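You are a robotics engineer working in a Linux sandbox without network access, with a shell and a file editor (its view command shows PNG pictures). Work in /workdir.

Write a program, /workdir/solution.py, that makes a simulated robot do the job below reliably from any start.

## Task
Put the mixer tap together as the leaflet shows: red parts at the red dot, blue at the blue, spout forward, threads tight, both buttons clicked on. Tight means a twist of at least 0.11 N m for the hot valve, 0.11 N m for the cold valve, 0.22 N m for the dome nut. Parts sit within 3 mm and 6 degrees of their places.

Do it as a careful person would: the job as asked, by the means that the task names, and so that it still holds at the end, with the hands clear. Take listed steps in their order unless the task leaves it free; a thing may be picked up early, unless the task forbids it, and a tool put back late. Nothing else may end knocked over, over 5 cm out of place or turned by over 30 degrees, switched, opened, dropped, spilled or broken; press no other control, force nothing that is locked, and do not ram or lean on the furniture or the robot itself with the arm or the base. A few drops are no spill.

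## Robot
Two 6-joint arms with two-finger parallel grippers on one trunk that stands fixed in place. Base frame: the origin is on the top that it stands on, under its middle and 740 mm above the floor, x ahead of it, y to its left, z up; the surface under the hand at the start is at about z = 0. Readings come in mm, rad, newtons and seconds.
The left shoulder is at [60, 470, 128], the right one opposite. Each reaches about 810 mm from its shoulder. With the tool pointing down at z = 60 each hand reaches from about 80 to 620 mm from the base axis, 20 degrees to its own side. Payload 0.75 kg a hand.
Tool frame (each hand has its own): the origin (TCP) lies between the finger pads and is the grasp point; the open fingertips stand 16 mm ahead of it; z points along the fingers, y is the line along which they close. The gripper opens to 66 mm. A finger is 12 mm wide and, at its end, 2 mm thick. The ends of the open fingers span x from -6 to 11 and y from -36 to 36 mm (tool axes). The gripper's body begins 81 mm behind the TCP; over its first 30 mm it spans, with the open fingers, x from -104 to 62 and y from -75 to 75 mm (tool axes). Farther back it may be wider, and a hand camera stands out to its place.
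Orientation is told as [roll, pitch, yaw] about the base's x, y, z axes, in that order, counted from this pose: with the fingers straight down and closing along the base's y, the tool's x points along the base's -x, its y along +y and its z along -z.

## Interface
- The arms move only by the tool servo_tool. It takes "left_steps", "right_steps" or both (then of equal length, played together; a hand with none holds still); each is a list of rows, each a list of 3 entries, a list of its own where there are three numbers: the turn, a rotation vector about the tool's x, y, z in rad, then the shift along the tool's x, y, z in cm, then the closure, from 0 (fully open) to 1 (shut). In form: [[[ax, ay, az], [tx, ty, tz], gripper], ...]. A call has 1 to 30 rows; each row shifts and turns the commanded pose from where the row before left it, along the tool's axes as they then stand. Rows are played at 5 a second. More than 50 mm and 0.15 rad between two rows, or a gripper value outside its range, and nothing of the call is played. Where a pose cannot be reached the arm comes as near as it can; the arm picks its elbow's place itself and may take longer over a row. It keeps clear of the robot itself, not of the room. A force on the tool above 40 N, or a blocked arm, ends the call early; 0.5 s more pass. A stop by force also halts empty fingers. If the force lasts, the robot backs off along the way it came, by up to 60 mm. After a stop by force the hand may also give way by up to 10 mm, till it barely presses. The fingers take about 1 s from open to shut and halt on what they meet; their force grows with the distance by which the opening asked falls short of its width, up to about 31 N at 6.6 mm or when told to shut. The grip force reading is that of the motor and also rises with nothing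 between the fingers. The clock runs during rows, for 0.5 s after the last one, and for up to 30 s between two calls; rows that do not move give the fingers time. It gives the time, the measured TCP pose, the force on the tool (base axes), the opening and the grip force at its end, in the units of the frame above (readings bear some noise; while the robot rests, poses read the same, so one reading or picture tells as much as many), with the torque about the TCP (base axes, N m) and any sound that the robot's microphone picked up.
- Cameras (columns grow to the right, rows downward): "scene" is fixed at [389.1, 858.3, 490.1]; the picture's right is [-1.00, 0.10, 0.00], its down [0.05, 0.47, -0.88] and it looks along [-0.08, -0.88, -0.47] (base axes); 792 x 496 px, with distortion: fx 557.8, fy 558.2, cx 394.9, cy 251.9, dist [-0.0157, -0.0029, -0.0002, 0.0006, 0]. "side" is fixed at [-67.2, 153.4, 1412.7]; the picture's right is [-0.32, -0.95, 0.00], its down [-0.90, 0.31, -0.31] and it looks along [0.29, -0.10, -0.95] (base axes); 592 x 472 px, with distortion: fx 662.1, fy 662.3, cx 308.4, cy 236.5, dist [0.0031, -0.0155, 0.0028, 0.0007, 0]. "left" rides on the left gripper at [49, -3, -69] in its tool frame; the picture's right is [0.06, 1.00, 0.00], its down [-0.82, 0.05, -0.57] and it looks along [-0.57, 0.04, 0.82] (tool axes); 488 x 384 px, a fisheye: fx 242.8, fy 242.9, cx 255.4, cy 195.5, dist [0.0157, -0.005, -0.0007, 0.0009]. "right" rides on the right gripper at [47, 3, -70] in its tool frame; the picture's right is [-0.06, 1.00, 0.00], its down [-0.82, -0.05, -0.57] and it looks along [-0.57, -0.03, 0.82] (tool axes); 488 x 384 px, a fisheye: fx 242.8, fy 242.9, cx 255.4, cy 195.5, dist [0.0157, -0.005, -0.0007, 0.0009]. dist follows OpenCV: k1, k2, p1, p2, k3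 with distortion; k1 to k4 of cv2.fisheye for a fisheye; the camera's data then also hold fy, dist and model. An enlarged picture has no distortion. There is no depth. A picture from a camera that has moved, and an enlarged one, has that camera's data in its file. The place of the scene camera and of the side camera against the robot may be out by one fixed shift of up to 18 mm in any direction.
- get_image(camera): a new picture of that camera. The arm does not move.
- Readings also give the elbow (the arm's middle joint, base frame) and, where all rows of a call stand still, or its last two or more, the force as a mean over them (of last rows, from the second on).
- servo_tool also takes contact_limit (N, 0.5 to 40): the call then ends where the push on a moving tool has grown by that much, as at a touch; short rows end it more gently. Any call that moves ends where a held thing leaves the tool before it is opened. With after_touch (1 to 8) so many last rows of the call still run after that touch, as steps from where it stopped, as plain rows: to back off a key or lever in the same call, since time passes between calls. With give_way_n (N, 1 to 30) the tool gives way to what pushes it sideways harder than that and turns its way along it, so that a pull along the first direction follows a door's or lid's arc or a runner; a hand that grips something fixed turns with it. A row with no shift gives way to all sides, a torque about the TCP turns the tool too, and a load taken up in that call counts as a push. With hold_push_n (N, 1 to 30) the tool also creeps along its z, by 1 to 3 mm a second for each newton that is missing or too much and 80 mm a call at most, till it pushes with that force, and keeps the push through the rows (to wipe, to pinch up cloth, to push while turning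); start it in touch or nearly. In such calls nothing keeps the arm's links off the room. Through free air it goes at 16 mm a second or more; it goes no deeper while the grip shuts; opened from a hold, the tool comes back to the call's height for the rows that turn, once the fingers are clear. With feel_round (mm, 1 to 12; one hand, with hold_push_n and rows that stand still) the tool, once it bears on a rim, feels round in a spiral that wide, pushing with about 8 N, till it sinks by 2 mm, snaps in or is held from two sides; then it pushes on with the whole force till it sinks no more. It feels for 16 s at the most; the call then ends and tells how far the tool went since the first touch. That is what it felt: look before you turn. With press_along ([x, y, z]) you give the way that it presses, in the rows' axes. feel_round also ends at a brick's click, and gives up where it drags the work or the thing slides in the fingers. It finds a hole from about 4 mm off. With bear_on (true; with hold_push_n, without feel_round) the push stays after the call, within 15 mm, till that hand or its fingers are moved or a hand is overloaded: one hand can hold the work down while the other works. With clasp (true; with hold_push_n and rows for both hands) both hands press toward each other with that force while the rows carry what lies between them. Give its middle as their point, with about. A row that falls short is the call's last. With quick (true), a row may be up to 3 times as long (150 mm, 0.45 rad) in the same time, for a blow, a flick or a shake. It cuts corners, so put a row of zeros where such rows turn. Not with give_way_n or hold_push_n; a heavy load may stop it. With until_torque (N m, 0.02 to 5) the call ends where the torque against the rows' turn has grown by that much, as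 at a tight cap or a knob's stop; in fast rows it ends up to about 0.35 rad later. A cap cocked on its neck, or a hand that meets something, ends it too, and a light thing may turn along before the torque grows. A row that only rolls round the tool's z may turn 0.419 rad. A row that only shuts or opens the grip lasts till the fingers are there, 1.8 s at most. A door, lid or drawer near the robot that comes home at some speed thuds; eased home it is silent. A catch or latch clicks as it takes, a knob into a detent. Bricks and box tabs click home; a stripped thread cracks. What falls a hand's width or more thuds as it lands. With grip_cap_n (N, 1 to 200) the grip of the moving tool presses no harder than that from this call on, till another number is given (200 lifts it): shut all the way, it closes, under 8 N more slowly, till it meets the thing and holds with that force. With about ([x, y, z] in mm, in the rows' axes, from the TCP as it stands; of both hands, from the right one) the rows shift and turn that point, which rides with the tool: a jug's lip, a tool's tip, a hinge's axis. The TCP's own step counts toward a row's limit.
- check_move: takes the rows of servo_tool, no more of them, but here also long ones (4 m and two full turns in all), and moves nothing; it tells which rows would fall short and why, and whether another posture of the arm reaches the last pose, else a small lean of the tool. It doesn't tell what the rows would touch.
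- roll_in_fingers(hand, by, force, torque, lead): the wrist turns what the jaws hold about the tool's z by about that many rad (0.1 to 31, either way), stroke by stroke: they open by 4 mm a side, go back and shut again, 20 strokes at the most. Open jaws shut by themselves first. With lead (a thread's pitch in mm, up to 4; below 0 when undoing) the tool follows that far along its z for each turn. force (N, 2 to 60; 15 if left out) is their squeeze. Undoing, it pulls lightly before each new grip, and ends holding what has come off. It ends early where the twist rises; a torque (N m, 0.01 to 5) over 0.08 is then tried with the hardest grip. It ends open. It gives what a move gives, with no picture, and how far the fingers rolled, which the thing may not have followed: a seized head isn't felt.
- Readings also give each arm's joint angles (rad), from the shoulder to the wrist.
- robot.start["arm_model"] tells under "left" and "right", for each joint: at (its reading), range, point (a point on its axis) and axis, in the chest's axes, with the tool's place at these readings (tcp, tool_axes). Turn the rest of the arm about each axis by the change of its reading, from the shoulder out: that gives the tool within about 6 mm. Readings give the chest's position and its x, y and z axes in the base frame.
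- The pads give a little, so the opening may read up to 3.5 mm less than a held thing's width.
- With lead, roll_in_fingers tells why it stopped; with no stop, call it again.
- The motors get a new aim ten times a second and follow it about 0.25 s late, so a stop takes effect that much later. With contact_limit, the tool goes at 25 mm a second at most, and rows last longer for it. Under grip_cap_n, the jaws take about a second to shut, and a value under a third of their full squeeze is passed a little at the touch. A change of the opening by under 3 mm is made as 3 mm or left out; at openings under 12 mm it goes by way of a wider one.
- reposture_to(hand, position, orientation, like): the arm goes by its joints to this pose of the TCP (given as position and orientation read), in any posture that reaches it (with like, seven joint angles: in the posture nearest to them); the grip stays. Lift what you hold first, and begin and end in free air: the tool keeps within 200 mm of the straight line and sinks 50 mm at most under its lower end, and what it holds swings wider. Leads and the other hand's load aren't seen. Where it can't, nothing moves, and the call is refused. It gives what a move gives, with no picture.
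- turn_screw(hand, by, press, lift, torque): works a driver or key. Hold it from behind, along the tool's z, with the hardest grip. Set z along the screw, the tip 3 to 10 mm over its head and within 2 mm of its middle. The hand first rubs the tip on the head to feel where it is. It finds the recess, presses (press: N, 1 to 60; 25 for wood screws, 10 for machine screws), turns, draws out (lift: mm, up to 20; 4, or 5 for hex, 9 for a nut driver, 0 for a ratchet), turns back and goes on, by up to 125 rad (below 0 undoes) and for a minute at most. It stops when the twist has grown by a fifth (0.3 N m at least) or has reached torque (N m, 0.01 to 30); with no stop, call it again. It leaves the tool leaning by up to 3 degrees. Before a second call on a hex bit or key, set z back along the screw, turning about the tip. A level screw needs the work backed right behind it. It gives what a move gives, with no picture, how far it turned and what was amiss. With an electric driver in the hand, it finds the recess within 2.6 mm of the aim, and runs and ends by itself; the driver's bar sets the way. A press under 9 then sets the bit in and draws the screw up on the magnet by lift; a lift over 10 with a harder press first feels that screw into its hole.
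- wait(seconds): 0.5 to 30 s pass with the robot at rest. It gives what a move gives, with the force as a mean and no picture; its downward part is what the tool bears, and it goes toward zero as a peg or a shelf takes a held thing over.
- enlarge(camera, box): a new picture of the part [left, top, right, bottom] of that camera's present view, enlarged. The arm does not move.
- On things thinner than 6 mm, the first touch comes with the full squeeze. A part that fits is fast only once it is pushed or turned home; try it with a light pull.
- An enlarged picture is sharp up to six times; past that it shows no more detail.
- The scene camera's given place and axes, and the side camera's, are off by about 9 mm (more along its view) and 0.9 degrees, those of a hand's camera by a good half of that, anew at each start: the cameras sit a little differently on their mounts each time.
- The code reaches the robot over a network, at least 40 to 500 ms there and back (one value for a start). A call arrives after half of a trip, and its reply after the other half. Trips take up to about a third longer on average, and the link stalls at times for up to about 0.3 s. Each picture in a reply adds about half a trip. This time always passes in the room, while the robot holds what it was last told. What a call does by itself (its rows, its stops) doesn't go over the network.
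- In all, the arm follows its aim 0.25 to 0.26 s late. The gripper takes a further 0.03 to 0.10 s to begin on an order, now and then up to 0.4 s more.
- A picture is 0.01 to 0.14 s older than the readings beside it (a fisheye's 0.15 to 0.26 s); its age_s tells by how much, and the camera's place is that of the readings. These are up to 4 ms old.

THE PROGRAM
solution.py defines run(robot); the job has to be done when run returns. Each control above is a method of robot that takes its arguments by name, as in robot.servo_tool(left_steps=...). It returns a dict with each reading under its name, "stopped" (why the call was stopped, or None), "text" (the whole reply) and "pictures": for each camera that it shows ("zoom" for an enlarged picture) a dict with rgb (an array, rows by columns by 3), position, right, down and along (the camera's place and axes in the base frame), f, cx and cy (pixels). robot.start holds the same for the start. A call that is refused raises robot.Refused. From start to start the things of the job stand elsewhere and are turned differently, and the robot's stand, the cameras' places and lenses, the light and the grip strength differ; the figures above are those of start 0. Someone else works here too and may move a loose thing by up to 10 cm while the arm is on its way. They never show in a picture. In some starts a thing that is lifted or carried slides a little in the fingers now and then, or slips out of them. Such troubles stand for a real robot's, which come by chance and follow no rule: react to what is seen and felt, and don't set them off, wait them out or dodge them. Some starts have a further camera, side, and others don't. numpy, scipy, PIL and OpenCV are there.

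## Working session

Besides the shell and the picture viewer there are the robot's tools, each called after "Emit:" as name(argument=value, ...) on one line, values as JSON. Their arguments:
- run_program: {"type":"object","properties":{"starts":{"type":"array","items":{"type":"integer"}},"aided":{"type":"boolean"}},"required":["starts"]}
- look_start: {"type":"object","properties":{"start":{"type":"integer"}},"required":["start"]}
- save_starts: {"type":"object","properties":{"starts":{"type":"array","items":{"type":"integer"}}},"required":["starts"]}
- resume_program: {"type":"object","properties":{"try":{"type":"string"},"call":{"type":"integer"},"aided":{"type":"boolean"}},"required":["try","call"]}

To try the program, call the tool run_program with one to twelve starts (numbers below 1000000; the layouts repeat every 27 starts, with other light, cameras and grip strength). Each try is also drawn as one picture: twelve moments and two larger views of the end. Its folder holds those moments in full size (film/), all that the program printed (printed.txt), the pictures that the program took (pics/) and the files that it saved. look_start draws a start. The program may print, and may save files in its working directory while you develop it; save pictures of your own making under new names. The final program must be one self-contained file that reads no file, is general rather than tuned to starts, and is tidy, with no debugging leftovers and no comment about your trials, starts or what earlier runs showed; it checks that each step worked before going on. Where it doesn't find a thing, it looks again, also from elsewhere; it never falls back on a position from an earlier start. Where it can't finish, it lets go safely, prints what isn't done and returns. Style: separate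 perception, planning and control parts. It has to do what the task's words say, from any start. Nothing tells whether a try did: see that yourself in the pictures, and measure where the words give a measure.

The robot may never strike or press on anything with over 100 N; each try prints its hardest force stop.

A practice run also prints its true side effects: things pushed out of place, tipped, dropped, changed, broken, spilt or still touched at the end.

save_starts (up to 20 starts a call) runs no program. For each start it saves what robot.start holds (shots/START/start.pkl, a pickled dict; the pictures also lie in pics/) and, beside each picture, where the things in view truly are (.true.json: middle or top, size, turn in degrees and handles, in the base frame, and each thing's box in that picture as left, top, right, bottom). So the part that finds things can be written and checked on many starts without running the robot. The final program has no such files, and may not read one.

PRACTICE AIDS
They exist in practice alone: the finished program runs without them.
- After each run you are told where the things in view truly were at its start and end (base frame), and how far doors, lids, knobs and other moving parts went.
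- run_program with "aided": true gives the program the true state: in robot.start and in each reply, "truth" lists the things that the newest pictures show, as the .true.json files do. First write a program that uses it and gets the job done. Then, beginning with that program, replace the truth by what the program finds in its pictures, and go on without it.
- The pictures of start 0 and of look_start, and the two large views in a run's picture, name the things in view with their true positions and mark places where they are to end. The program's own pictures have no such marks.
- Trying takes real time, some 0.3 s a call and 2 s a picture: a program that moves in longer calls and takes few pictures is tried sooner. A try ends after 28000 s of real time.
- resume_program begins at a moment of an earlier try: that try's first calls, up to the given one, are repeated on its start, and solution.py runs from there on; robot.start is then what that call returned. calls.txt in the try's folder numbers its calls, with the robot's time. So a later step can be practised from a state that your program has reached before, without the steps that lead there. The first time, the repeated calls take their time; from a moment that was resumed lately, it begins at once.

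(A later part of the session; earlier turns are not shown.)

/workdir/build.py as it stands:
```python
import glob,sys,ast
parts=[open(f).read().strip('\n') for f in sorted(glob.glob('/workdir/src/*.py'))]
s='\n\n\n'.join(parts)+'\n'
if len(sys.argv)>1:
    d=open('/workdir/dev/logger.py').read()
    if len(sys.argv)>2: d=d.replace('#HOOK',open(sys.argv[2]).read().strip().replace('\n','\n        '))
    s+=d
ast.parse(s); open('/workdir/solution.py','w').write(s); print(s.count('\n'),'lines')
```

```bash
cd /workdir; cat src/h_look.py; cat src/g_arm.py
```

```text
# ======================================================================================
# Control: taking the hands where they have to go, and their cameras where they have to look
# ======================================================================================


class Crew:
    """The two arms in the scene; one works while the other waits aside."""

    def __init__(self, robot):
        self.arms = [Arm(robot, hand) for hand in ("left", "right")]
        self.scene = Scene([arm.model for arm in self.arms])
        self.parked = set()

    @property
    def clicks(self):
        return sum(arm.clicks for arm in self.arms)

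    def travel(self, arm, goal):
        for other in self.arms:
            if other is not arm:
                self.park(other)
        self.parked.discard(arm)
        self._go(arm, goal)

    def park(self, arm):
        if arm not in self.parked:
            self._go(arm, frame(TOOL_DOWN, (260, arm.side * 430, 280)))
            self.parked.add(arm)

    def _go(self, arm, goal):
        load = (arm.part, arm.held) if arm.part else None
        hand = loaded_hand(max(arm.opening, FULL_OPENING * (1 - arm.closure)), load)
        path = plan_path(arm.model, arm.joints, arm.model.joints_for(goal), self.scene.obstacles(arm.part), hand)
        arm.sweep(timed(path, 0.8 if load else 1.0))

    def face(self, arms, point, distance, tilt=0.0, spin=0.0, off=0.2, afresh=False):
        """Turns the camera of whichever of these arms does it best on a point; afresh, rather the one that waits."""
        obstacles = self.scene.obstacles()
        options = [(*plan_view(arm.model, obstacles, np.array(point, float), distance, tilt, spin, off), arm)
                   for arm in arms]
        _, pose, arm = min(options, key=lambda option: option[0] + (-4 if afresh else 0.7) * (option[2] in self.parked))
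        if pose is None:
            return None
        arm.spread(FULL_OPENING)
        self.travel(arm, pose)
        return arm


class Lookout:
    """Keeps the scene up to date with what the hands' cameras show."""

    CALIBRATION_VIEWS = [(330, 0.6, 0.0, 0.35), (270, 0.3, 1.2, 0.5), (250, 0.0, 2.4, 0.35), (260, 0.55, 0.0, 0.7),
                         (250, 0.0, -2.4, 0.35)]

    def __init__(self, crew):
        self.crew, self.scene = crew, crew.scene

    def overviews(self, arm, crosswise=False):
        """Pictures from above that cover this arm's half of the table."""
        places = ((300, 150), (300, 330), (330, 480), (480, 60)) if crosswise else ((150, 280), (330, 320), (490, 300))
        for x, y in places:
            point = np.array([x, y * arm.side, 0.0])
            spin = wrap(crosswise * np.pi / 2 - heading(point - arm.model.shoulder), np.pi)
            if self.crew.face([arm], point, 360, 0.0, spin):
                yield arm.look()

    def find_body(self, pictures):
        for picture in pictures:
            fit = find_body(picture, self.scene.tap())
            if fit.score > 0.5 and fit.support > 130:
                self.scene.body, self.scene.lost = flat(fit.pose), False
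                return
        raise Trouble("the tap body is not to be seen")

    def body_views(self):
        if self.scene.body is not None:
            arm = self.crew.face(self.crew.arms, self.scene.body[:3, 3] + 40 * EZ, 320, 0.3, 0.0, 0.3)
            yield from [arm.look()] if arm else []
        for spin in (0.0, 1.5):
            for arm in self.crew.arms:
                for x in (330, 200, 460):
                    if self.crew.face([arm], (x, 0, 0), 400, 0.3, spin):
                        yield arm.look()

    def calibrate(self):
        """Finds the body, and from several views of it learns where each hand and its camera truly are."""
        self.find_body(chain((arm.look() for arm in self.crew.arms), self.body_views()))
        calibration = Calibration([arm.model for arm in self.crew.arms], self.scene.body)
        for arm in self.crew.arms:
            seen = 0
            for count, (distance, tilt, spin, off) in enumerate(self.CALIBRATION_VIEWS * 2):
                if seen == len(self.CALIBRATION_VIEWS):
                    break
                if not self.crew.face([arm], self.scene.body[:3, 3] + 60 * EZ, distance + 8 * count, tilt, spin, off):
                    continue
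                picture = arm.look()
                fit = best_fit(picture, BODY, [self.scene.body], firmness(30, 10), 40)
                fit = fit if fit.score > 0.55 else max(fit, find_body(picture), key=lambda fit: fit.merit)
                if fit.score > 0.45 and fit.support > 100:
                    calibration.add(arm.model, picture.pose, fit, arm.joints)
                    seen += 1
                fingers = fit_fingers(picture, arm.opening, arm.pose)
                if fingers.score > 0.75:
                    calibration.add(arm.model, picture.pose, fingers)
                calibration.solve()
                self.scene.body = calibration.body
            if seen < 3:
                raise Trouble(f"the {arm.hand} camera does not see the tap body")

    def map_table(self, crosswise=False):
        """Finds the mats and the leaflet; gives the pictures."""
        halves = {arm.side: list(self.overviews(arm, crosswise)) for arm in self.crew.arms}
        pictures = halves[1] + halves[-1]
        fits = {BOARDS[side]: find_board(halves[side], side) for side in BOARDS}
        for shape, fit in {**fits, LEAFLET: find_leaflet(pictures)}.items():
            if fit.score > 0.5:
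                self.scene.furniture[shape] = flat(fit.pose)
        return pictures

    def screen(self, without=None):
        return [Shape().include(self.scene.tap(without), self.scene.body, 0)]

    def inspect(self, point, spin=0.0):
        """Takes a close look at a place, and notes the part that lies there."""
        arm = self.crew.face(self.crew.arms, point, 250, 0.3, spin)
        if arm is None:
            return None
        close, loose, sightings = arm.look(point, 60), self.scene.loose(), []
        screens = self.screen() if norm((point - self.scene.body[:3, 3])[:2]) < 230 else ()
        for kind, colour in dict.fromkeys(part.sort for part in loose):
            alike = [part for part in loose if part.sort == (kind, colour)]
            if kind is SPOUT and alike[0].pose is not None:
                continue
            picture, reach = (arm.look(), 40) if kind is SPOUT else (close, 28)
            fit = find_part(picture, kind, colour, point, reach, self.scene.settle, screens)
            if fit.score > kind.sure and fit.support > 1.5 * kind.size + 35:
                sightings.append((fit, alike))
        if not sightings:
            return None
        fit, alike = max(sightings, key=lambda sighting: sighting[0].merit)
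        part = min(alike, key=lambda part: 25 if part.pose is None else norm((part.pose - fit.pose)[:3, 3]))
        part.pose = fit.pose
        return part

    def examine(self, pictures, wanted, point, spin=0.0, most=30):
        """Inspects what stands out in these pictures, beginning near the point, till the wanted parts are found."""
        mats = [self.scene.furniture[board] for board in BOARDS.values() if board in self.scene.furniture]
        known = self.scene.placed(*BOARDS.values()) + [(self.scene.robot, np.eye(4))]
        foregrounds = [Foreground(picture, mats, known) for picture in pictures]
        for _ in range(most):
            spots = [spot for foreground in foregrounds for spot in foreground.spots()]
            if not spots or all(part.pose is not None for part in wanted):
                return
            point = max(spots, key=lambda spot: min(spot[0], 0.4) - norm(spot[1] - point) / 2000
                        - 0.5 * (abs(spot[1][1]) > 560))[1]
            part = self.inspect(point, spin)
            for foreground in foregrounds:
                foreground.strike(point, 16)
                if part:
                    foreground.cover(part.kind.shape, part.pose)

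    def survey(self):
        self.examine(self.map_table(), self.scene.parts, np.array([400.0, -300.0, 0.0]))

    def locate(self, part):
        """Looks for a part, ever farther afield, till it is found."""
        for _ in self._searches(part):
            if part.pose is not None:
                return
        raise Trouble(f"the {part.name} is not to be found")

    def _searches(self, part):
        yield
        last = self.scene.body[:3, 3] if part.last is None else part.last
        if norm((last - self.scene.seat(part)[:3, 3])[:2]) < 40:
            yield self.on_tap(part, True)
        for spin in (0.0, 1.5):
            point = np.array([*last[:2], 0.0])
            arm = self.crew.face(self.crew.arms, point, 370, 0.0, spin, 0.3)
            yield arm and self.examine([arm.look()], [part], point, spin, 5)
        yield self.examine(self.map_table(True), [part], last, 1.5, 12)
        places = apply(self.scene.body, [(x, y, 50) for x in (-115, -58, 0, 58, 115) for y in (-45, 0, 45)])
        for point in sorted(places, key=lambda point: norm(point - last)):
            yield self.inspect(point)
        for other in self.scene.loose():
            other.pose = None
        yield self.examine(self.map_table(), self.scene.loose(), last, -0.8)

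    def see(self, arm, part):
        """A close look at a loose part that the hand has come to."""
        kind, before = part.kind, part.pose
        picture = arm.look() if kind is SPOUT else arm.look(apply(before, kind.centre), kind.size + 20)
        fit = refind_part(picture, kind, [before], firmness((6, 6, 2.5), 8), 16, self.screen())
        if fit.score < kind.sure - 0.08 or not painted(picture, kind, part.colour, fit.pose):
            part.pose, part.last = None, before[:3, 3]
            raise Trouble(f"the {part.name} is not where it was")
        part.pose = kind.like(fit.pose, before)

    def tap(self, arm, centre, radius, hiding=None, pose=None):
        """Finds the body anew from where the hand is, which takes out the arm's own errors there."""
        whole, close = arm.look(), arm.look(centre, radius)
        screens = [] if pose is None else [Shape().include(hiding.kind.shape, pose, 0)]
        fit = fit_tap(whole, close, self.scene.tap(hiding), self.scene.body, screens)
        change = difference(self.scene.body, fit.pose)
        if fit.score < (0.36 if norm(change[:3]) < 5 and norm(change[3:]) < 0.025 else 0.5):
            self.scene.lost = True
            raise Trouble("the tap body is not where it was")
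        self.scene.body = fit.pose
        return whole, close

    def in_hand(self, arm, picture):
        """How the part sits in the fingers: it may have slid, or swung about the line between them."""
        kind, tool = arm.part.kind, arm.pose
        pads = shift(1.5, 0, TIP - 4)
        poses = [tool @ pads @ turn(EY * swing) @ inverse(pads) @ arm.held for swing in (0, 0.2, -0.2, 0.45, -0.45)]
        fit = refind_part(picture, kind, poses, firmness((3, 1.5, 3), (2.5, 8, 4), tool), 7, self.screen())
        if fit.score < kind.sure - 0.15:
            raise Trouble(f"the {arm.part.name} is not to be seen in the fingers")
        arm.held = kind.like(inverse(tool) @ fit.pose, arm.held)

    def over_tap(self, arm):
        """Where the held part and the tap are, one against the other."""
        whole, close = self.tap(arm, apply(arm.load, EZ * 8), 58, arm.part, arm.load)
        self.in_hand(arm, whole if arm.part.kind is SPOUT else close)

    def on_tap(self, part, afresh=False):
        """A slanting look for a part that has been let go: on the way to its seat, or else caught on the rim."""
        kind, expected = part.kind, self.scene.where(part)
        middle = apply(self.scene.seat(part), EZ * (part.clear / 3 + kind.centre[2]))
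        arm = self.crew.face(self.crew.arms, middle, 200, 0.75 - 0.15 * afresh, float(afresh), 0.25, afresh)
        if arm is None:
            raise Trouble(f"no camera gets a view of the {part.name}")
        yaw = 0.0 if expected is None else heading(self.scene.lie(part, expected)[:3, 0])
        whole, close = self.tap(arm, middle, 45 + part.clear / 3, part, expected)
        picture, screens = whole if kind is SPOUT else close, self.screen(part)
        seat = self.scene.seat(part) @ turn(EZ * yaw)
        turns = {VALVE: (0, 0.35, -0.35), SPOUT: (0, 0.15, -0.15), HANDLE: (0, 0.5, -0.5)}.get(kind, (0,))
        poses = [seat @ frame(about_z(by), EZ * z) for z in np.arange(0, part.clear + 3, 2) for by in turns]
        fit = slide_part(picture, kind, poses, screens)
        if fit.score < kind.sure:
            poses = [seat @ shift(z=z) @ turn(tilt * level(k * np.pi / 3)) for z in {0, part.entry, part.clear}
                     for tilt, count in ((0, 1), (0.3, 6)) for k in range(count)]
            fit = max(fit, refind_part(picture, kind, poses, firmness(5, 10), 18, screens), key=lambda fit: fit.merit)
        part.mounted, part.last = None, seat[:3, 3]
        part.pose = fit.pose if fit.score > kind.sure - 0.1 and fit.support > 30 else None

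    def turned(self, arm, part):
        """A quick look at a threaded part between the open fingers."""
        picture = arm.look(apply(part.pose, part.kind.centre), part.kind.size + 12)
        poses = [part.pose @ turn(EZ * by) for by in ((0, 0.35, -0.35) if part.kind.folds else (0,))]
        fit = refind_part(picture, part.kind, poses, firmness(3, (1, 1, 10)), 5, self.screen())
        if fit.score > 0.4:
            part.pose = fit.pose

    def spout_heading(self, spout):
        """How far the mounted spout is swung from forward."""
        middle = apply(self.scene.where(spout), (60, 0, 30))
        for spin in (0.0, 1.2, -1.2):
            arm = self.crew.face(self.crew.arms, middle, 230, 0.0, spin, 0.1)
            if arm is None:
                continue
            whole, _ = self.tap(arm, middle, 120, spout, self.scene.where(spout))
            poses = [self.scene.where(spout), *spun(self.scene.seat(spout), 72, self.scene.body[:3, 3])]
            fit = refind_part(whole, SPOUT, poses, firmness(0.7, (1, 1, 10)), 2, self.screen(spout))
            if fit.score > 0.35:
                error = heading(self.scene.lie(spout, fit.pose)[:3, 0])
                spout.mounted = spout.seat @ turn(EZ * error)
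                return error
        raise Trouble("the spout is not to be seen")
# ======================================================================================
# Control: one arm
# ======================================================================================

FRICTION = np.array([2.5, 11.0, 8.0, 3.0, 3.7, 3.0]) * 1e-3  # rad by which each joint trails its command
STIFFNESS = np.array([70.0, 265.0, 250.0, 70.0, 200.0, 9.0])  # N m / rad


class Trouble(Exception):
    """A step did not work out."""


class Arm:
    """Moves one arm to true poses, leading each soft joint by what it has been seen to trail."""

    def __init__(self, robot, hand):
        self.robot, self.hand = robot, hand
        self.model = ArmModel(robot.start, hand)
        self.side = np.sign(self.model.shoulder[1])
        self.closure = 0.0
        self.part, self.held = None, None  # what the fingers hold, and its pose in the tool's frame
        self.clicks = 0
        self.read(robot.start)
        self.take_up()

    def read(self, reply):
        self.reply = reply
        angles = np.array(reply[self.hand + "_joint angles"])[JOINTS]
        self.joints = self.model.backward(read_pose(reply, self.hand), angles)
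        self.opening = reply[self.hand + "_width"]
        self.clicks += any(sound in str(reply.get("heard")) for sound in ("click", "snap"))

    @property
    def pose(self):
        return self.model.tool(self.joints)

    @property
    def load(self):
        """The pose of the held part."""
        return self.pose @ self.held

    @property
    def wrist(self):
        """The last joint's angle, counted the way that tightens a screw."""
        return self.joints[5] * self.model.signs[5]

    @property
    def twist(self):
        """The torque (N m) of the last joint, counted the way that tightens a screw."""
        return -read_pose(self.reply, self.hand)[:3, 2] @ self.reply[self.hand + "_ft_torque"]

    def rates(self, point):
        """How fast a point of the tool moves with each joint."""
        rates = self.model.jacobian(self.joints)
        return rates[:3] + np.cross(rates[3:].T, self.pose[:3, :3] @ point).T

    def take_up(self):
        """At the start and after a stop the robot's command is the one that holds the arm where it is."""
        self.way = np.zeros(6)  # the way that each joint last turned
        self.slack = np.zeros(6)  # how far the joints are seen to trail beyond their sag and friction
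        self.reckon(self.joints + np.eye(6)[5] * self.model.signs[5] * self.twist / STIFFNESS[5])

    def reckon(self, aim):
        """Takes the robot's command, to which all rows are added, to be this aim."""
        self.aim, self.command = aim, self.model.forward(aim - self.model.sag(aim))

    def play(self, aims, **options):
        """Sends these aims of the joints, one a row; gives the reason for a stop, if there was one."""
        rows = []
        for aim in aims:
            before = self.command
            self.reckon(aim)
            step = inverse(before) @ self.command
            count = int(max(norm(step[:3, 3]) / 48, norm(rotvec(step)) / 0.145)) + 1
            part, ahead = rotvec(step) / count, step[:3, 3] / count / 10
            rows += [[part.tolist(), (rot(-k * part) @ ahead).tolist(), self.closure] for k in range(count)]
        return self._send(rows, **options)

    def _send(self, rows, **options):
        for first in range(0, len(rows), 30):
            self.read(self.robot.servo_tool(**{self.hand + "_steps": rows[first:first + 30]}, **options))
            if self.reply["stopped"]:
                self.take_up()
                break
        return self.reply["stopped"]

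    def roll(self, angle, step=0.4, **options):
        """Turns the last joint alone."""
        count = int(abs(angle) / step) + 1
        self.reckon(self.aim + np.eye(6)[5] * angle * self.model.signs[5])
        return self._send([[[0, 0, angle / count], [0, 0, 0], self.closure]] * count, **options)

    def follow(self, path, learn=True):
        """Takes the joints through the path; in free air it learns how far they trail."""
        aims, last = [], self.joints
        for joints in path:
            moving = np.abs(joints - last) > 0.002
            self.way = np.where(moving, np.sign(joints - last), self.way)
            last = np.where(moving, joints, last)
            aims.append(joints + self.slack + self.way * FRICTION)
        stopped = self.play(aims)
        if stopped:
            raise Trouble(stopped)
        if learn:
            if norm((self.model.tool(path[-1]) - self.pose)[:3, 3]) > 30:
                raise Trouble(f"the {self.hand} hand does not get to where it was sent")
            self.slack = (self.slack + 0.7 * (path[-1] - self.joints).clip(-0.03, 0.03)).clip(-0.04, 0.04)

    def sweep(self, path):
        """A long way through free air; some of what is missed at its end is put down to a misreckoned command."""
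        self.slack = np.zeros(6)
        self.follow(path)
        self.reckon(self.aim - 0.4 * self.slack)
        self.slack *= 0.6

    def straight(self, goal, step=12.0):
        """Joints along a straight line from here to the goal."""
        start, joints = self.pose, self.joints
        change = difference(start, goal)
        count = int(max(norm(change[:3]) / step, norm(change[3:]) / (step / 200))) + 1
        path = []
        for share in np.arange(1, count + 1) / count:
            joints = self.model.joints_for(nudged(start, change * share), joints)
            path.append(joints)
        return path

    def move(self, goal, step=12.0, learn=True):
        self.follow(self.straight(goal, step), learn)

    def trim(self, point, goal, within=0.6, tries=5):
        """Brings a point of the tool over the goal by the wrist alone, which sticks least."""
        for _ in range(tries):
            miss = (goal - apply(self.pose, point))[:2]
            if norm(miss) < within:
                return
            if norm(miss) > 14:
                raise Trouble(f"the {self.hand} hand is held off its place")
            ease = np.array([0.1, 0.0, 0.15, 1.0, 1.0, 0.0])
            step = ease * np.linalg.lstsq(self.rates(point)[:2] * ease, miss, rcond=None)[0]
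            way = np.where(np.abs(step) > 0.0015, np.sign(step), self.way)
            stopped = self.play([self.aim + 0.8 * step + 0.7 * (way - self.way) * FRICTION])
            if stopped:
                raise Trouble(stopped)
            self.way = way
            self.slack = np.where(ease == 1, self.aim - self.joints - way * FRICTION, self.slack)

    def lean(self, joints, rows):
        """Aims at these joints, whatever holds the arm back."""
        lead = joints - self.joints
        self.way = np.sign(lead) * (np.abs(lead) > 0.004)
        goal = joints + self.slack + self.way * FRICTION
        return self.play([self.aim + (goal - self.aim) * (k + 1) / rows for k in range(rows)])

    def bend(self, force, point=(0, 0, 0)):
        """By how much the joints give when a point of the tool bears on something with this force."""
        return self.rates(point).T @ force / 1000 / STIFFNESS

    def push(self, force, point=(0, 0, 0), rows=3):
        return self.lean(self.joints + self.bend(force, point), rows)

    def drag(self, goal):
        """Slides what the fingers hold to the goal. The waist is weak, so the way zigzags along the arm."""
        start, force = self.pose, 13.0
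        for _ in range(30):
            here = self.pose[:3, 3] * [1, 1, 0]
            way, out = goal * [1, 1, 0] - here, unit(here - self.model.shoulder * [1, 1, 0])
            if norm(way) < 9:
                return
            aside = np.clip(way @ np.cross(EZ, out), -16, 16)
            step = np.cross(EZ, out) * aside + out * np.copysign(np.clip(abs(way @ out), abs(aside), 20), way @ out)
            joints = self.model.joints_for(frame(start, here + step + EZ * (start[2, 3] + 1)), self.joints)
            if self.lean(joints + self.bend(force * unit(step), EZ * TIP), 5):
                return
            force = np.clip(force + 0.2 * (here + step - self.pose[:3, 3]) @ unit(step), 6, 18)

    def relax(self):
        """Stops leaning on anything."""
        self.push(np.zeros(3), rows=2)

    def spread(self, opening):
        """Sets the opening that the fingers take during the next move."""
        self.closure = float(np.clip(1 - opening / FULL_OPENING, 0, 1))

    def grip(self, opening):
        self.spread(opening)
        self._send([[[0, 0, 0], [0, 0, 0], self.closure]])

    def look(self, centre=None, radius=0.0):
        """A picture from the hand's camera: all of it, or enlarged round a ball of this radius."""
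        camera = self.model.camera(self.joints)
        if centre is None:
            reply = self.robot.get_image(camera=self.hand)
        else:
            lens, seen = self.model.lens, apply(inverse(camera), centre)
            half = max(radius * lens.focal[0] / norm(seen), 30)
            size = np.array([lens.width, lens.height])
            middle = lens.project(seen).clip(half / 2, size - half / 2)
            box = np.r_[(middle - half).clip(0), np.minimum(middle + half, size)]
            reply = self.robot.enlarge(camera=self.hand, box=[int(round(edge)) for edge in box])
        picture = Picture(next(iter(reply["pictures"].values())))
        picture.pose = camera @ inverse(self.model.forward(self.joints) @ self.model.told_mount) @ picture.told
        picture.screen = Shape().include(fingers_screen(self.opening), self.pose, 0)
        return picture
```

```bash
cd /workdir; cat src/f_plan.py
```

```text
# ======================================================================================
# Planning: the scene, paths and grasps
# ======================================================================================


class Part:
    """One part of the tap: where it goes on the body, and where it is.

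    entry: the height of its foot when it meets the close fit that it goes into or over.
    top: the top of what it goes over. mouth: the height in the part at which that close fit begins."""

    def __init__(self, name, kind, x, z, entry, top=0.0, mouth=0.0, colour=None, torque=None, force=2.0):
        self.name, self.kind, self.colour, self.torque, self.force = name, kind, colour, torque, force
        self.seat = frame(about_z(-np.pi / 2), (x, 0, z))
        self.entry, self.clear, self.mouth = entry - z, max(top, entry) - z, mouth * EZ
        self.pose = None  # while it lies loose, if that is known
        self.last = None  # where it was before it was lost
        self.mounted = None  # its pose on the body, once it is there
        self.home = False  # whether it has been turned tight or clicked on
        self.done = False

    @property
    def sort(self):
        return self.kind, self.colour


def parts_in_order():
    """The parts in the order of the leaflet."""
    taps = (("hot", -PORT_X, "red"), ("cold", PORT_X, "blue"))
    stem, cartridge = 135.3, 147.0
    return [*(Part(f"{name} valve", VALVE, x, 61.3, PORT_Z, colour=colour, torque=0.25) for name, x, colour in taps),
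            Part("check valve", CHECK_VALVE, 0, 99.7, POST_Z, colour="green"),
            Part("lower glide ring", RING, 0, COLLAR_Z, POST_Z, cartridge),
            Part("spout", SPOUT, 0, 78.9, POST_Z, cartridge),
            Part("upper glide ring", RING, 0, 116.9, POST_Z, cartridge),
            Part("dome nut", NUT, 0, 121.4, POST_Z, cartridge, torque=0.4),
            *(Part(f"{name} shroud", SHROUD, x, PORT_Z, stem - 24, stem, 24, force=5) for name, x, _ in taps),
            *(Part(f"{name} handle", HANDLE, x, 108.4, stem, force=12) for name, x, _ in taps),
            *(Part(f"{name} button", BUTTON, x, 128.4, stem, colour=colour, force=20) for name, x, colour in taps)]


class Obstacles:
    """Things that a hand has to keep clear of."""

    def __init__(self, placed):
        self.items = []
        for shape, pose in placed:
            points = apply(pose, cloud_of(shape))
            self.items.append((shape, inverse(pose), points, points.min(0), points.max(0)))

    def clearance(self, shape, points, pose, enough=25.0, table=True):
        """The gap round a shape, which has these points on it, at this pose."""
        points, back = apply(pose, points), inverse(pose)
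        low, high = points.min(0) - enough, points.max(0) + enough
        gap = min(enough, low[2] + enough) if table else enough
        for other, to_other, cloud, least, most in self.items:
            if (least > high).any() or (most < low).any():
                continue
            near = cloud[((cloud > low) & (cloud < high)).all(1)]
            if len(near):
                gap = min(gap, shape.distance(apply(back, near)).min())
            near = points[((points > least - enough) & (points < most + enough)).all(1)]
            if len(near):
                gap = min(gap, other.distance(apply(to_other, near)).min())
        return gap


def robot_shape(models, margin):
    """The trunk and the arms' feet; the robot stops a hand that comes within a margin of them."""
    trunk, column = 55 + margin / 3, 65 + margin
    shape = Shape(6.0).lathe([(trunk, 0), (trunk, 60), (trunk - 20, 60), (trunk - 20, 130 + margin / 3)])
    for model in models:
        shape.lathe([(105, 0), (105, 22), (column, 22), (column, 175 + margin)], shift(*model.shoulder[:2]))
    return shape


class Scene:
    """What is known of the things on the table."""

    def __init__(self, models):
        self.parts = parts_in_order()
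        self.body, self.lost = None, False
        self.furniture = {}  # the poses of the shapes that stay where they are
        self.robot, self.guard = robot_shape(models, 0), robot_shape(models, 30)

    def seat(self, part):
        return self.body @ part.seat

    def where(self, part):
        return part.pose if part.mounted is None else self.body @ part.mounted

    def lie(self, part, pose):
        """A pose as seen from the part's seat."""
        return inverse(self.seat(part)) @ pose

    def loose(self):
        return [part for part in self.parts if part.mounted is None]

    def tap(self, without=None):
        """The body with the parts that are on it."""
        shape = Shape().include(BODY)
        for part in self.parts:
            if part.mounted is not None and part is not without:
                shape.include(part.kind.shape, part.mounted, 0.05 if part.kind is SPOUT else 0.5)
        return shape

    def placed(self, *without):
        """Each known thing as (shape, pose)."""
        things = list(self.furniture.items()) + [(BODY, self.body)]
        things += [(part.kind.shape, self.where(part)) for part in self.parts if part not in without]
        return [(shape, pose) for shape, pose in things if pose is not None and shape not in without]

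    def obstacles(self, *without):
        return Obstacles(self.placed(*without) + [(self.guard, np.eye(4))])

    def ground(self, points, inset=0.0):
        """The height of the table, a mat, a ring's stand or the tap's base under each point."""
        slabs = [(self.furniture.get(board), *BOARD_HALF, BOARD_Z) for board in BOARDS.values()]
        heights = np.zeros(len(points))
        for pose, length, width, top in slabs + [(self.body, 140, 60, DOT_Z), (self.body, 116, 26, 61)]:
            if pose is not None:
                heights[(np.abs(apply(inverse(pose), points)[:, :2]) < np.array([length, width]) - inset).all(1)] = top
        for side, board in BOARDS.items():
            x, y, radius, top = FIXTURES[side][-1]
            if board in self.furniture:
                heights[np.linalg.norm((points - apply(self.furniture[board], (x, y, 0)))[:, :2], axis=1) < radius - inset] = top
        return heights

    def settle(self, kind, pose, most=np.inf):
        """The pose let down or raised till the part rests on the ground, unless it is too far above it."""
        points = apply(pose, kind.cloud)
        gap = (points[:, 2] - self.ground(points, 2.0)).min()
        return moved(pose, -gap * EZ) if gap < most else pose


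@lru_cache(None)
def cloud_of(shape):
    return shape.cloud(4.0 if shape.spacing < 2 else 8.0)


@lru_cache(None)
def hand_at(opening):
    shape = hand_shape(opening)
    return shape, shape.corners


def loaded_hand(opening, load=None):
    """The hand's shape and points, with the part and its pose in the tool's frame if it holds one."""
    shape, points = hand_at(round(opening))
    if load is None:
        return shape, points
    kind, pose = load[0].kind, load[1]
    return (Shape().include(shape, weight=0).include(kind.shape, pose, 0),
            np.vstack([points, apply(pose, kind.cloud[::3])]))


ROW_LIMITS = np.array([0.07, 0.07, 0.09, 0.11, 0.11, 0.13])  # rad a row


def timed(corners, pace=1.0):
    """Rows of joint angles through these corners, starting and ending gently."""
    corners = np.array(corners)
    lengths = np.r_[0, np.cumsum(np.linalg.norm(np.diff(corners, axis=0) / ROW_LIMITS, axis=1) + 1e-6)]
    count = int(lengths[-1] / pace) + 3
    speeds = np.minimum(np.minimum(np.arange(count) + 0.6, count - 0.6 - np.arange(count)) / 2, 1)
    gone = np.cumsum(speeds) / speeds.sum() * lengths[-1]
    return np.column_stack([np.interp(gone, lengths, column) for column in corners.T])


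def raised(model, joints, z):
    """Joints that hold the tool at least this high, drawn in as far as its reach asks."""
    pose = model.tool(joints)
    if pose[2, 3] >= z:
        return joints
    inward = unit((model.shoulder - pose[:3, 3]) * [1, 1, 0])
    for drawn in range(0, 200, 10):
        higher = model.joints_for(moved(pose, EZ * (z - pose[2, 3]) + inward * drawn), joints)
        if higher[2] + model.errors[2] - model.crook > 0.3:
            break
    return higher.clip(model.limits[:, 0] + 0.03, model.limits[:, 1] - 0.03)


def plan_path(model, start, goal, obstacles, hand, margin=18.0):
    """The lowest way from one set of joints to another that keeps the margin, or else the roomiest."""
    ends = [obstacles.clearance(*hand, model.tool(joints), margin) for joints in (start, goal)]
    places = np.array([model.tool(joints)[:3, 3] for joints in (start, goal)])
    best = None
    for z in (0, *np.arange(places[:, 2].min() + 35, 340, 35)):
        corners = [start, raised(model, start, z), raised(model, goal, z), goal]
        spare = 0.0
        for joints in timed(corners, 0.6):
            pose = model.tool(joints)
            wanted = min(margin, (np.array(ends) - 2 + 0.2 * np.linalg.norm(places - pose[:3, 3], axis=1)).min())
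            spare = min(spare, obstacles.clearance(*hand, pose, margin) - wanted)
            if best is not None and spare < best[0]:
                break
        if best is None or spare > best[0]:
            best = (spare, corners)
        if spare >= 0:
            break
    return best[1]


def strain(model, pose):
    """How awkward this pose is for the arm; without end where it cannot take it."""
    joints = model.joints_for(pose)
    ease = model.ease(joints)
    return np.inf if ease < 0 else 6 * max(0.0, 0.35 - ease) + 0.15 * joints[5] ** 2 + 0.1 * joints[3] ** 2


def view(model, point, distance, tilt, spin, off=0.2):
    """The tool's pose for a look at a point, along a line that leans outward by tilt and passes the fingers by off."""
    sight = about_z(heading(point - model.shoulder)) @ about_y(-tilt) @ about_z(spin) @ TOOL_DOWN
    rotation = sight @ about_y(off)
    return frame(rotation, point - distance * sight[:, 2] - rotation @ model.mount()[:3, 3])


def plan_view(model, obstacles, point, distance, tilt=0.0, spin=0.0, off=0.2):
    """The view nearest to the wanted one that the arm can take, with its cost."""
    options = []
    for lean in np.arange(-0.45, 1.1, 0.15):
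        for twist in (0, -0.8, 0.8, -1.6, 1.6):
            pose = view(model, point, distance, tilt + lean, spin + twist, off)
            cost = strain(model, pose)
            if cost < np.inf:
                options.append((0.3 * cost + 4 * abs(lean) + abs(twist), pose))
    options.sort(key=lambda option: option[0])
    hand = loaded_hand(FULL_OPENING)
    return next((option for option in options if obstacles.clearance(*hand, option[1]) > 15), (np.inf, None))


def backed(pose, distance):
    return pose @ shift(z=-distance)


def cheapest(options, extra):
    """The best of some (cost, option); extra, the slow part of a cost, is only reckoned while it can matter."""
    best = (np.inf, None)
    for cost, option in sorted(options, key=lambda entry: entry[0]):
        if cost >= best[0]:
            break
        best = min(best, (cost + extra(option), option), key=lambda entry: entry[0])
    return best


class Grip:
    """How the fingers can take a kind of part.

    holds, the best first: the height at which the pads take it, and how far the fingertips reach past that.
    lean: how far the tool may lean from the part's axis when it puts the part on the tap."""

    LEANS = np.radians([0, 10, 20, 35, 45, 55, 65, 80, 100, 115, 135, 160, 170, 180])

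    def __init__(self, width, holds, lean, azimuths=range(0, 360, 15), x=0.0, pad=1.5):
        self.width, self.holds, self.lean, self.azimuths = width, holds, np.radians(lean + 1), azimuths
        self.x, self.pad = x, pad

    @cached_property
    def grasps(self):
        return [Grasp(self, hold, np.radians(azimuth), lean, margin, 0.8 * rank + 0.15 * (16 - margin))
                for rank, hold in enumerate(self.holds) for azimuth in self.azimuths
                for lean in {*self.LEANS, *-self.LEANS[:-1]} for margin in (16, 9)]

    @cached_property
    def from_above(self):
        return [grasp for grasp in self.grasps if abs(grasp.lean) < self.lean]

    def fits(self, opening):
        return -7 < opening - self.width < 4


class Grasp:
    """The tool's pose in a part's frame, and how far the fingers open for it."""

    def __init__(self, grip, hold, azimuth, lean, margin, cost):
        height, bite = hold
        self.pose = (shift(grip.x, 0, height) @ frame(about_z(azimuth) @ about_y(lean) @ TOOL_DOWN)
                     @ shift(-grip.pad, 0, bite - TIP))
        self.hold, self.azimuth, self.lean, self.opening = hold, azimuth, lean, grip.width + margin
        self.cost = cost + abs(lean) * (1.0 if lean > 0 else 1.5)


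GRIPS = {VALVE: Grip(24, [(26, 6), (29, 3)], 65, range(0, 360, 30)),
         CHECK_VALVE: Grip(16, [(41, 3), (36, 4)], 65),
         RING: Grip(40, [(2.3, 3.8)], 20),
         SPOUT: Grip(40, [(33, 4.5), (35, 3.5)], 55, (90, 270)),
         NUT: Grip(40, [(20, 8), (23, 4)], 45),
         SHROUD: Grip(38, [(16, 7), (18, 4)], 35),
         HANDLE: Grip(24, [(14, 6)], 20, range(45, 360, 90)),
         BUTTON: Grip(18, [(7.5, 4), (8.5, 2.5)], 35)}
TURNING_GRIPS = {VALVE: Grip(23, [(26, 0)], 0, range(30, 360, 60), pad=0), NUT: Grip(40, [(12, 0)], 0, pad=0)}
COLLAR_GRIP = Grip(42, [(69, 3)], 35)
PRESSING_GRIP = Grip(0, [(16, 0)], 20, range(0, 360, 30))
OUTLET_GRIP = Grip(17, [(77, 5)], 35, (0, 180), 130)
SET_DOWN_STANCES = {RING: [(0, UPRIGHT)], HANDLE: [(0, UPRIGHT)],
                    SPOUT: [(0, (0, 0.26, 0)), (5, (1.5, 0.07, -0.07)), (5, (-1.5, 0.07, 0.07))]}
STANDOFF = 45.0
ROOM = 10.0  # a gap that is as good as any


def approach_cost(model, tool, rise=30.0):
    """How awkward it is to come to this pose along the fingers and to go straight up from it."""
    slant = angle_between(tool[:3, 2], -EZ)
    if slant > 1.17 or strain(model, tool) == np.inf:
        return np.inf
    return 2 * slant ** 2 + max(strain(model, pose) for pose in (tool, backed(tool, STANDOFF), moved(tool, EZ * rise)))


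def crowding(obstacles, opening, tool):
    """How close the open hand comes to things on its way to this pose, where its tips may just touch."""
    hand = loaded_hand(opening)
    gap = ROOM
    for back in (2, 17, 32, STANDOFF):
        gap = min(gap, obstacles.clearance(*hand, backed(tool, back), ROOM) + 0.05 * (back - 2))
        if gap < 0.3:
            return np.inf
    return 10 / (gap + 1) - 10 / (ROOM + 1)


class Planner:
    """Chooses arms, grasps and places."""

    def __init__(self, scene, arms):
        self.scene, self.arms = scene, arms
        self.failed = []  # poses of a tool at which a grasp did not work

    def takes(self, pose, grasps, rise=30.0):
        """Each (cost, (arm, grasp)) with which an arm can get to a thing at this pose, were nothing in the way."""
        options = [(grasp.cost + approach_cost(arm.model, pose @ grasp.pose, rise), (arm, grasp))
                   for arm in self.arms if norm(pose[:3, 3] - arm.model.shoulder) < 850
                   for grasp in grasps if pose[2, :3] @ grasp.pose[:3, 2] < -0.39]
        return [option for option in options if option[0] < np.inf]

    def take(self, shape, pose, grasps, obstacles, onward=lambda arm, grasp: 0.0, rise=30.0):
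        """The best (cost, (arm, grasp)) for a thing; onward gives the cost of what is to follow."""
        itself = Obstacles([(shape, pose)])

        def extra(option):
            tool, opening = pose @ option[1].pose, option[1].opening
            cost = crowding(obstacles, opening, tool)
            if cost == np.inf or itself.clearance(*loaded_hand(opening), tool, 3, table=False) < 0:
                return np.inf
            changes = [difference(tool, failed) for failed in self.failed]
            return cost + onward(*option) + 2 * sum(norm(step[:3]) < 25 and norm(step[3:]) < 0.4 for step in changes)

        return cheapest(self.takes(pose, grasps, rise), extra)

    def put(self, arm, kind, held, poses, obstacles, rise=30.0):
        """The best (cost, pose) of these to let a held part down to."""
        return cheapest([(approach_cost(arm.model, pose @ inverse(held), rise), pose) for pose in poses],
                        lambda pose: crowding(obstacles, GRIPS[kind].width + 10, pose @ inverse(held)))

    def seating(self, arm, part, held, obstacles):
        """The best (cost, pose) for a held part on its way down to its seat."""
        count = (0 if part.torque else part.kind.folds) or 24
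        start = min(part.entry - 3, 10)
        poses = [self.scene.seat(part) @ frame(about_z(2 * np.pi * k / count), EZ * start) for k in range(count)]
        return self.put(arm, part.kind, held, poses, obstacles, part.clear - start + 15)

    def mounting(self, part, pose, obstacles, known):
        """The best (cost, (arm, grasp)) to take such a part from this pose to its seat; known keeps the seatings."""

        def onward(arm, grasp):
            key = (arm, grasp.hold, grasp.lean, grasp.azimuth * (part.kind is SPOUT))
            if key not in known:
                known[key] = self.seating(arm, part, inverse(grasp.pose), obstacles)[0]
            return known[key]

        grasps = GRIPS[part.kind].from_above
        return self.take(part.kind.shape, self.scene.settle(part.kind, pose, 4), grasps, obstacles, onward)

    def free_spots(self, part, obstacles, near):
        """Level places with room round them, each with its cost, in reach of the arm that is nearest to the seat."""
        seat = self.scene.seat(part)[:3, 3]
        shoulder = min((arm.model.shoulder for arm in self.arms), key=lambda point: norm(point - seat))
        spots = np.array([(x, y, 0.0) for x in range(90, 500, 25) for y in range(-475, 500, 25)])
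        rim = np.array([level(angle) * 26 for angle in np.arange(8) * np.pi / 4])
        heights = self.scene.ground((spots[:, None] + rim).reshape(-1, 3)).reshape(len(spots), -1)
        spots[:, 2] = heights.max(1)
        gaps = np.min([shape.distance(apply(back, spots + EZ * 20)) for shape, back, *_ in obstacles.items
                       if shape not in BOARDS.values()], axis=0)
        reach = np.linalg.norm((spots - shoulder)[:, :2], axis=1)
        costs = (np.abs(reach - 350) - 130).clip(0) / 25 + (80 - gaps).clip(0) / 12 + np.linalg.norm(spots - near, axis=1) / 200
        good = (np.ptp(heights, axis=1) == 0) & (spots[:, 2] <= BOARD_Z) & (gaps > 45)
        return sorted(zip(costs[good], spots[good]), key=lambda entry: entry[0])[:100:4]

    def rests(self, part, near):
        """Where and how a part could be set down: (cost, pose, what it would then add to get it mounted)."""
        obstacles, seatings = self.scene.obstacles(part), {}
        kind, spots = part.kind, self.free_spots(part, obstacles, near)

        def rest(cost, pose):
            @lru_cache(None)
            def onward():
                if obstacles.clearance(kind.shape, kind.cloud, moved(pose, EZ * 6), ROOM) < 4:
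                    return np.inf
                return 0.0 if self.mounting(part, pose, obstacles, seatings)[0] < 10 else 12.0
            return cost, pose, onward

        return [rest(cost + place_cost, moved(kind.resting(about_z(k * np.pi / 6) @ rot(vector)), spot))
                for cost, vector in SET_DOWN_STANCES.get(kind, [(0, UPRIGHT), (5, LYING)])
                for k in range(12) for place_cost, spot in spots]

    def setting_down(self, arm, part, held, rests, obstacles):
        """The best (cost, pose) to set a held part down in."""
        options = []
        for cost, pose, onward in rests:
            if part.kind is not SPOUT and tilt_of(pose) > 1:
                pose = pose @ turn(-EZ * heading(held[2, :3]))  # so that the fingers come from above
            options.append((cost + approach_cost(arm.model, pose @ inverse(held)), (pose, onward)))

        def extra(option):
            cost = crowding(obstacles, GRIPS[part.kind].width + 10, option[0] @ inverse(held))
            return cost if cost == np.inf else cost + option[1]()

        cost, option = cheapest(options, extra)
        return cost, option and option[0]

    def staging(self, part):
        """The best (cost, (arm, grasp)) to take a part and set it down where and as it is easier to mount."""
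        obstacles, rests, known = self.scene.obstacles(part), self.rests(part, part.pose[:3, 3]), {}

        def onward(arm, grasp):
            key = (arm, grasp.hold, grasp.lean, grasp.azimuth * (part.kind is SPOUT))
            if key not in known:
                known[key] = self.setting_down(arm, part, inverse(grasp.pose), rests, obstacles)[0]
            return known[key]

        pose = self.scene.settle(part.kind, part.pose, 4)
        return self.take(part.kind.shape, pose, GRIPS[part.kind].grasps, obstacles, onward)

    def dragging(self, goal):
        """The best (cost, (arm, grasp)) to slide the body by its collar, closing along the arm, where it pulls hardest."""
        def onward(arm, grasp):
            tool = goal @ grasp.pose
            out = unit(((goal + self.scene.body)[:3, 3] / 2 - arm.model.shoulder) * [1, 1, 0])
            return approach_cost(arm.model, tool, 85) + 8 * norm(np.cross(tool[:3, 1], out))

        return self.take(BODY, self.scene.body, COLLAR_GRIP.from_above, self.scene.obstacles(BODY), onward, 85)

    def body_goal(self):
        """Where to slide the body so that both hands reach all of it from above."""
        body, obstacles = self.scene.body, self.scene.obstacles(BODY)
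        shoulders = np.array([arm.model.shoulder[:2] for arm in self.arms])
        whole = Shape(6.0).include(BODY).include(SPOUT.shape, self.scene.parts[4].seat)

        def far(pose):
            seats = apply(pose, [(0, 0, 0), (-PORT_X, 0, 0), (PORT_X, 0, 0)])[:, :2]
            reach = np.linalg.norm(seats[:, None] - shoulders, axis=2)
            return ((reach[0] - 505).clip(0) ** 2).sum() + ((reach[1:].min(1) - 505).clip(0) ** 2).sum()

        def crowded(pose):
            start = obstacles.clearance(BODY, cloud_of(BODY), body, 30, False)
            for share in np.arange(1, 7) / 6:
                gap = obstacles.clearance(BODY, cloud_of(BODY), nudged(body, share * difference(body, pose)), 30, False)
                if gap < min(12, start - 1):
                    return np.inf
            return 0.6 * (30 - obstacles.clearance(whole, cloud_of(whole), pose, 30, False)) ** 2

        poses = [body] + [frame(body, (x, y, 0)) for x in range(200, 380, 10) for y in range(-80, 90, 10)]
        return cheapest([(far(pose) + 150 * (pose is not body) + norm(pose - body), pose) for pose in poses], crowded)[1]
```

```bash
cd /workdir; python build.py dev; tail -5 solution.py
```

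```text
2493 lines
        #HOOK
        _F.run()
    except Exception: print(traceback.format_exc()[-900:])
    pickle.dump(dict(fits=_FITS, calls=_R.calls, errors=[a.model.errors for a in _F.crew.arms], body=_F.scene.body), open('log.pkl', 'wb'))
    print(f'calls {_R.n} real {time.time() - _R.t0:.0f} s')
```

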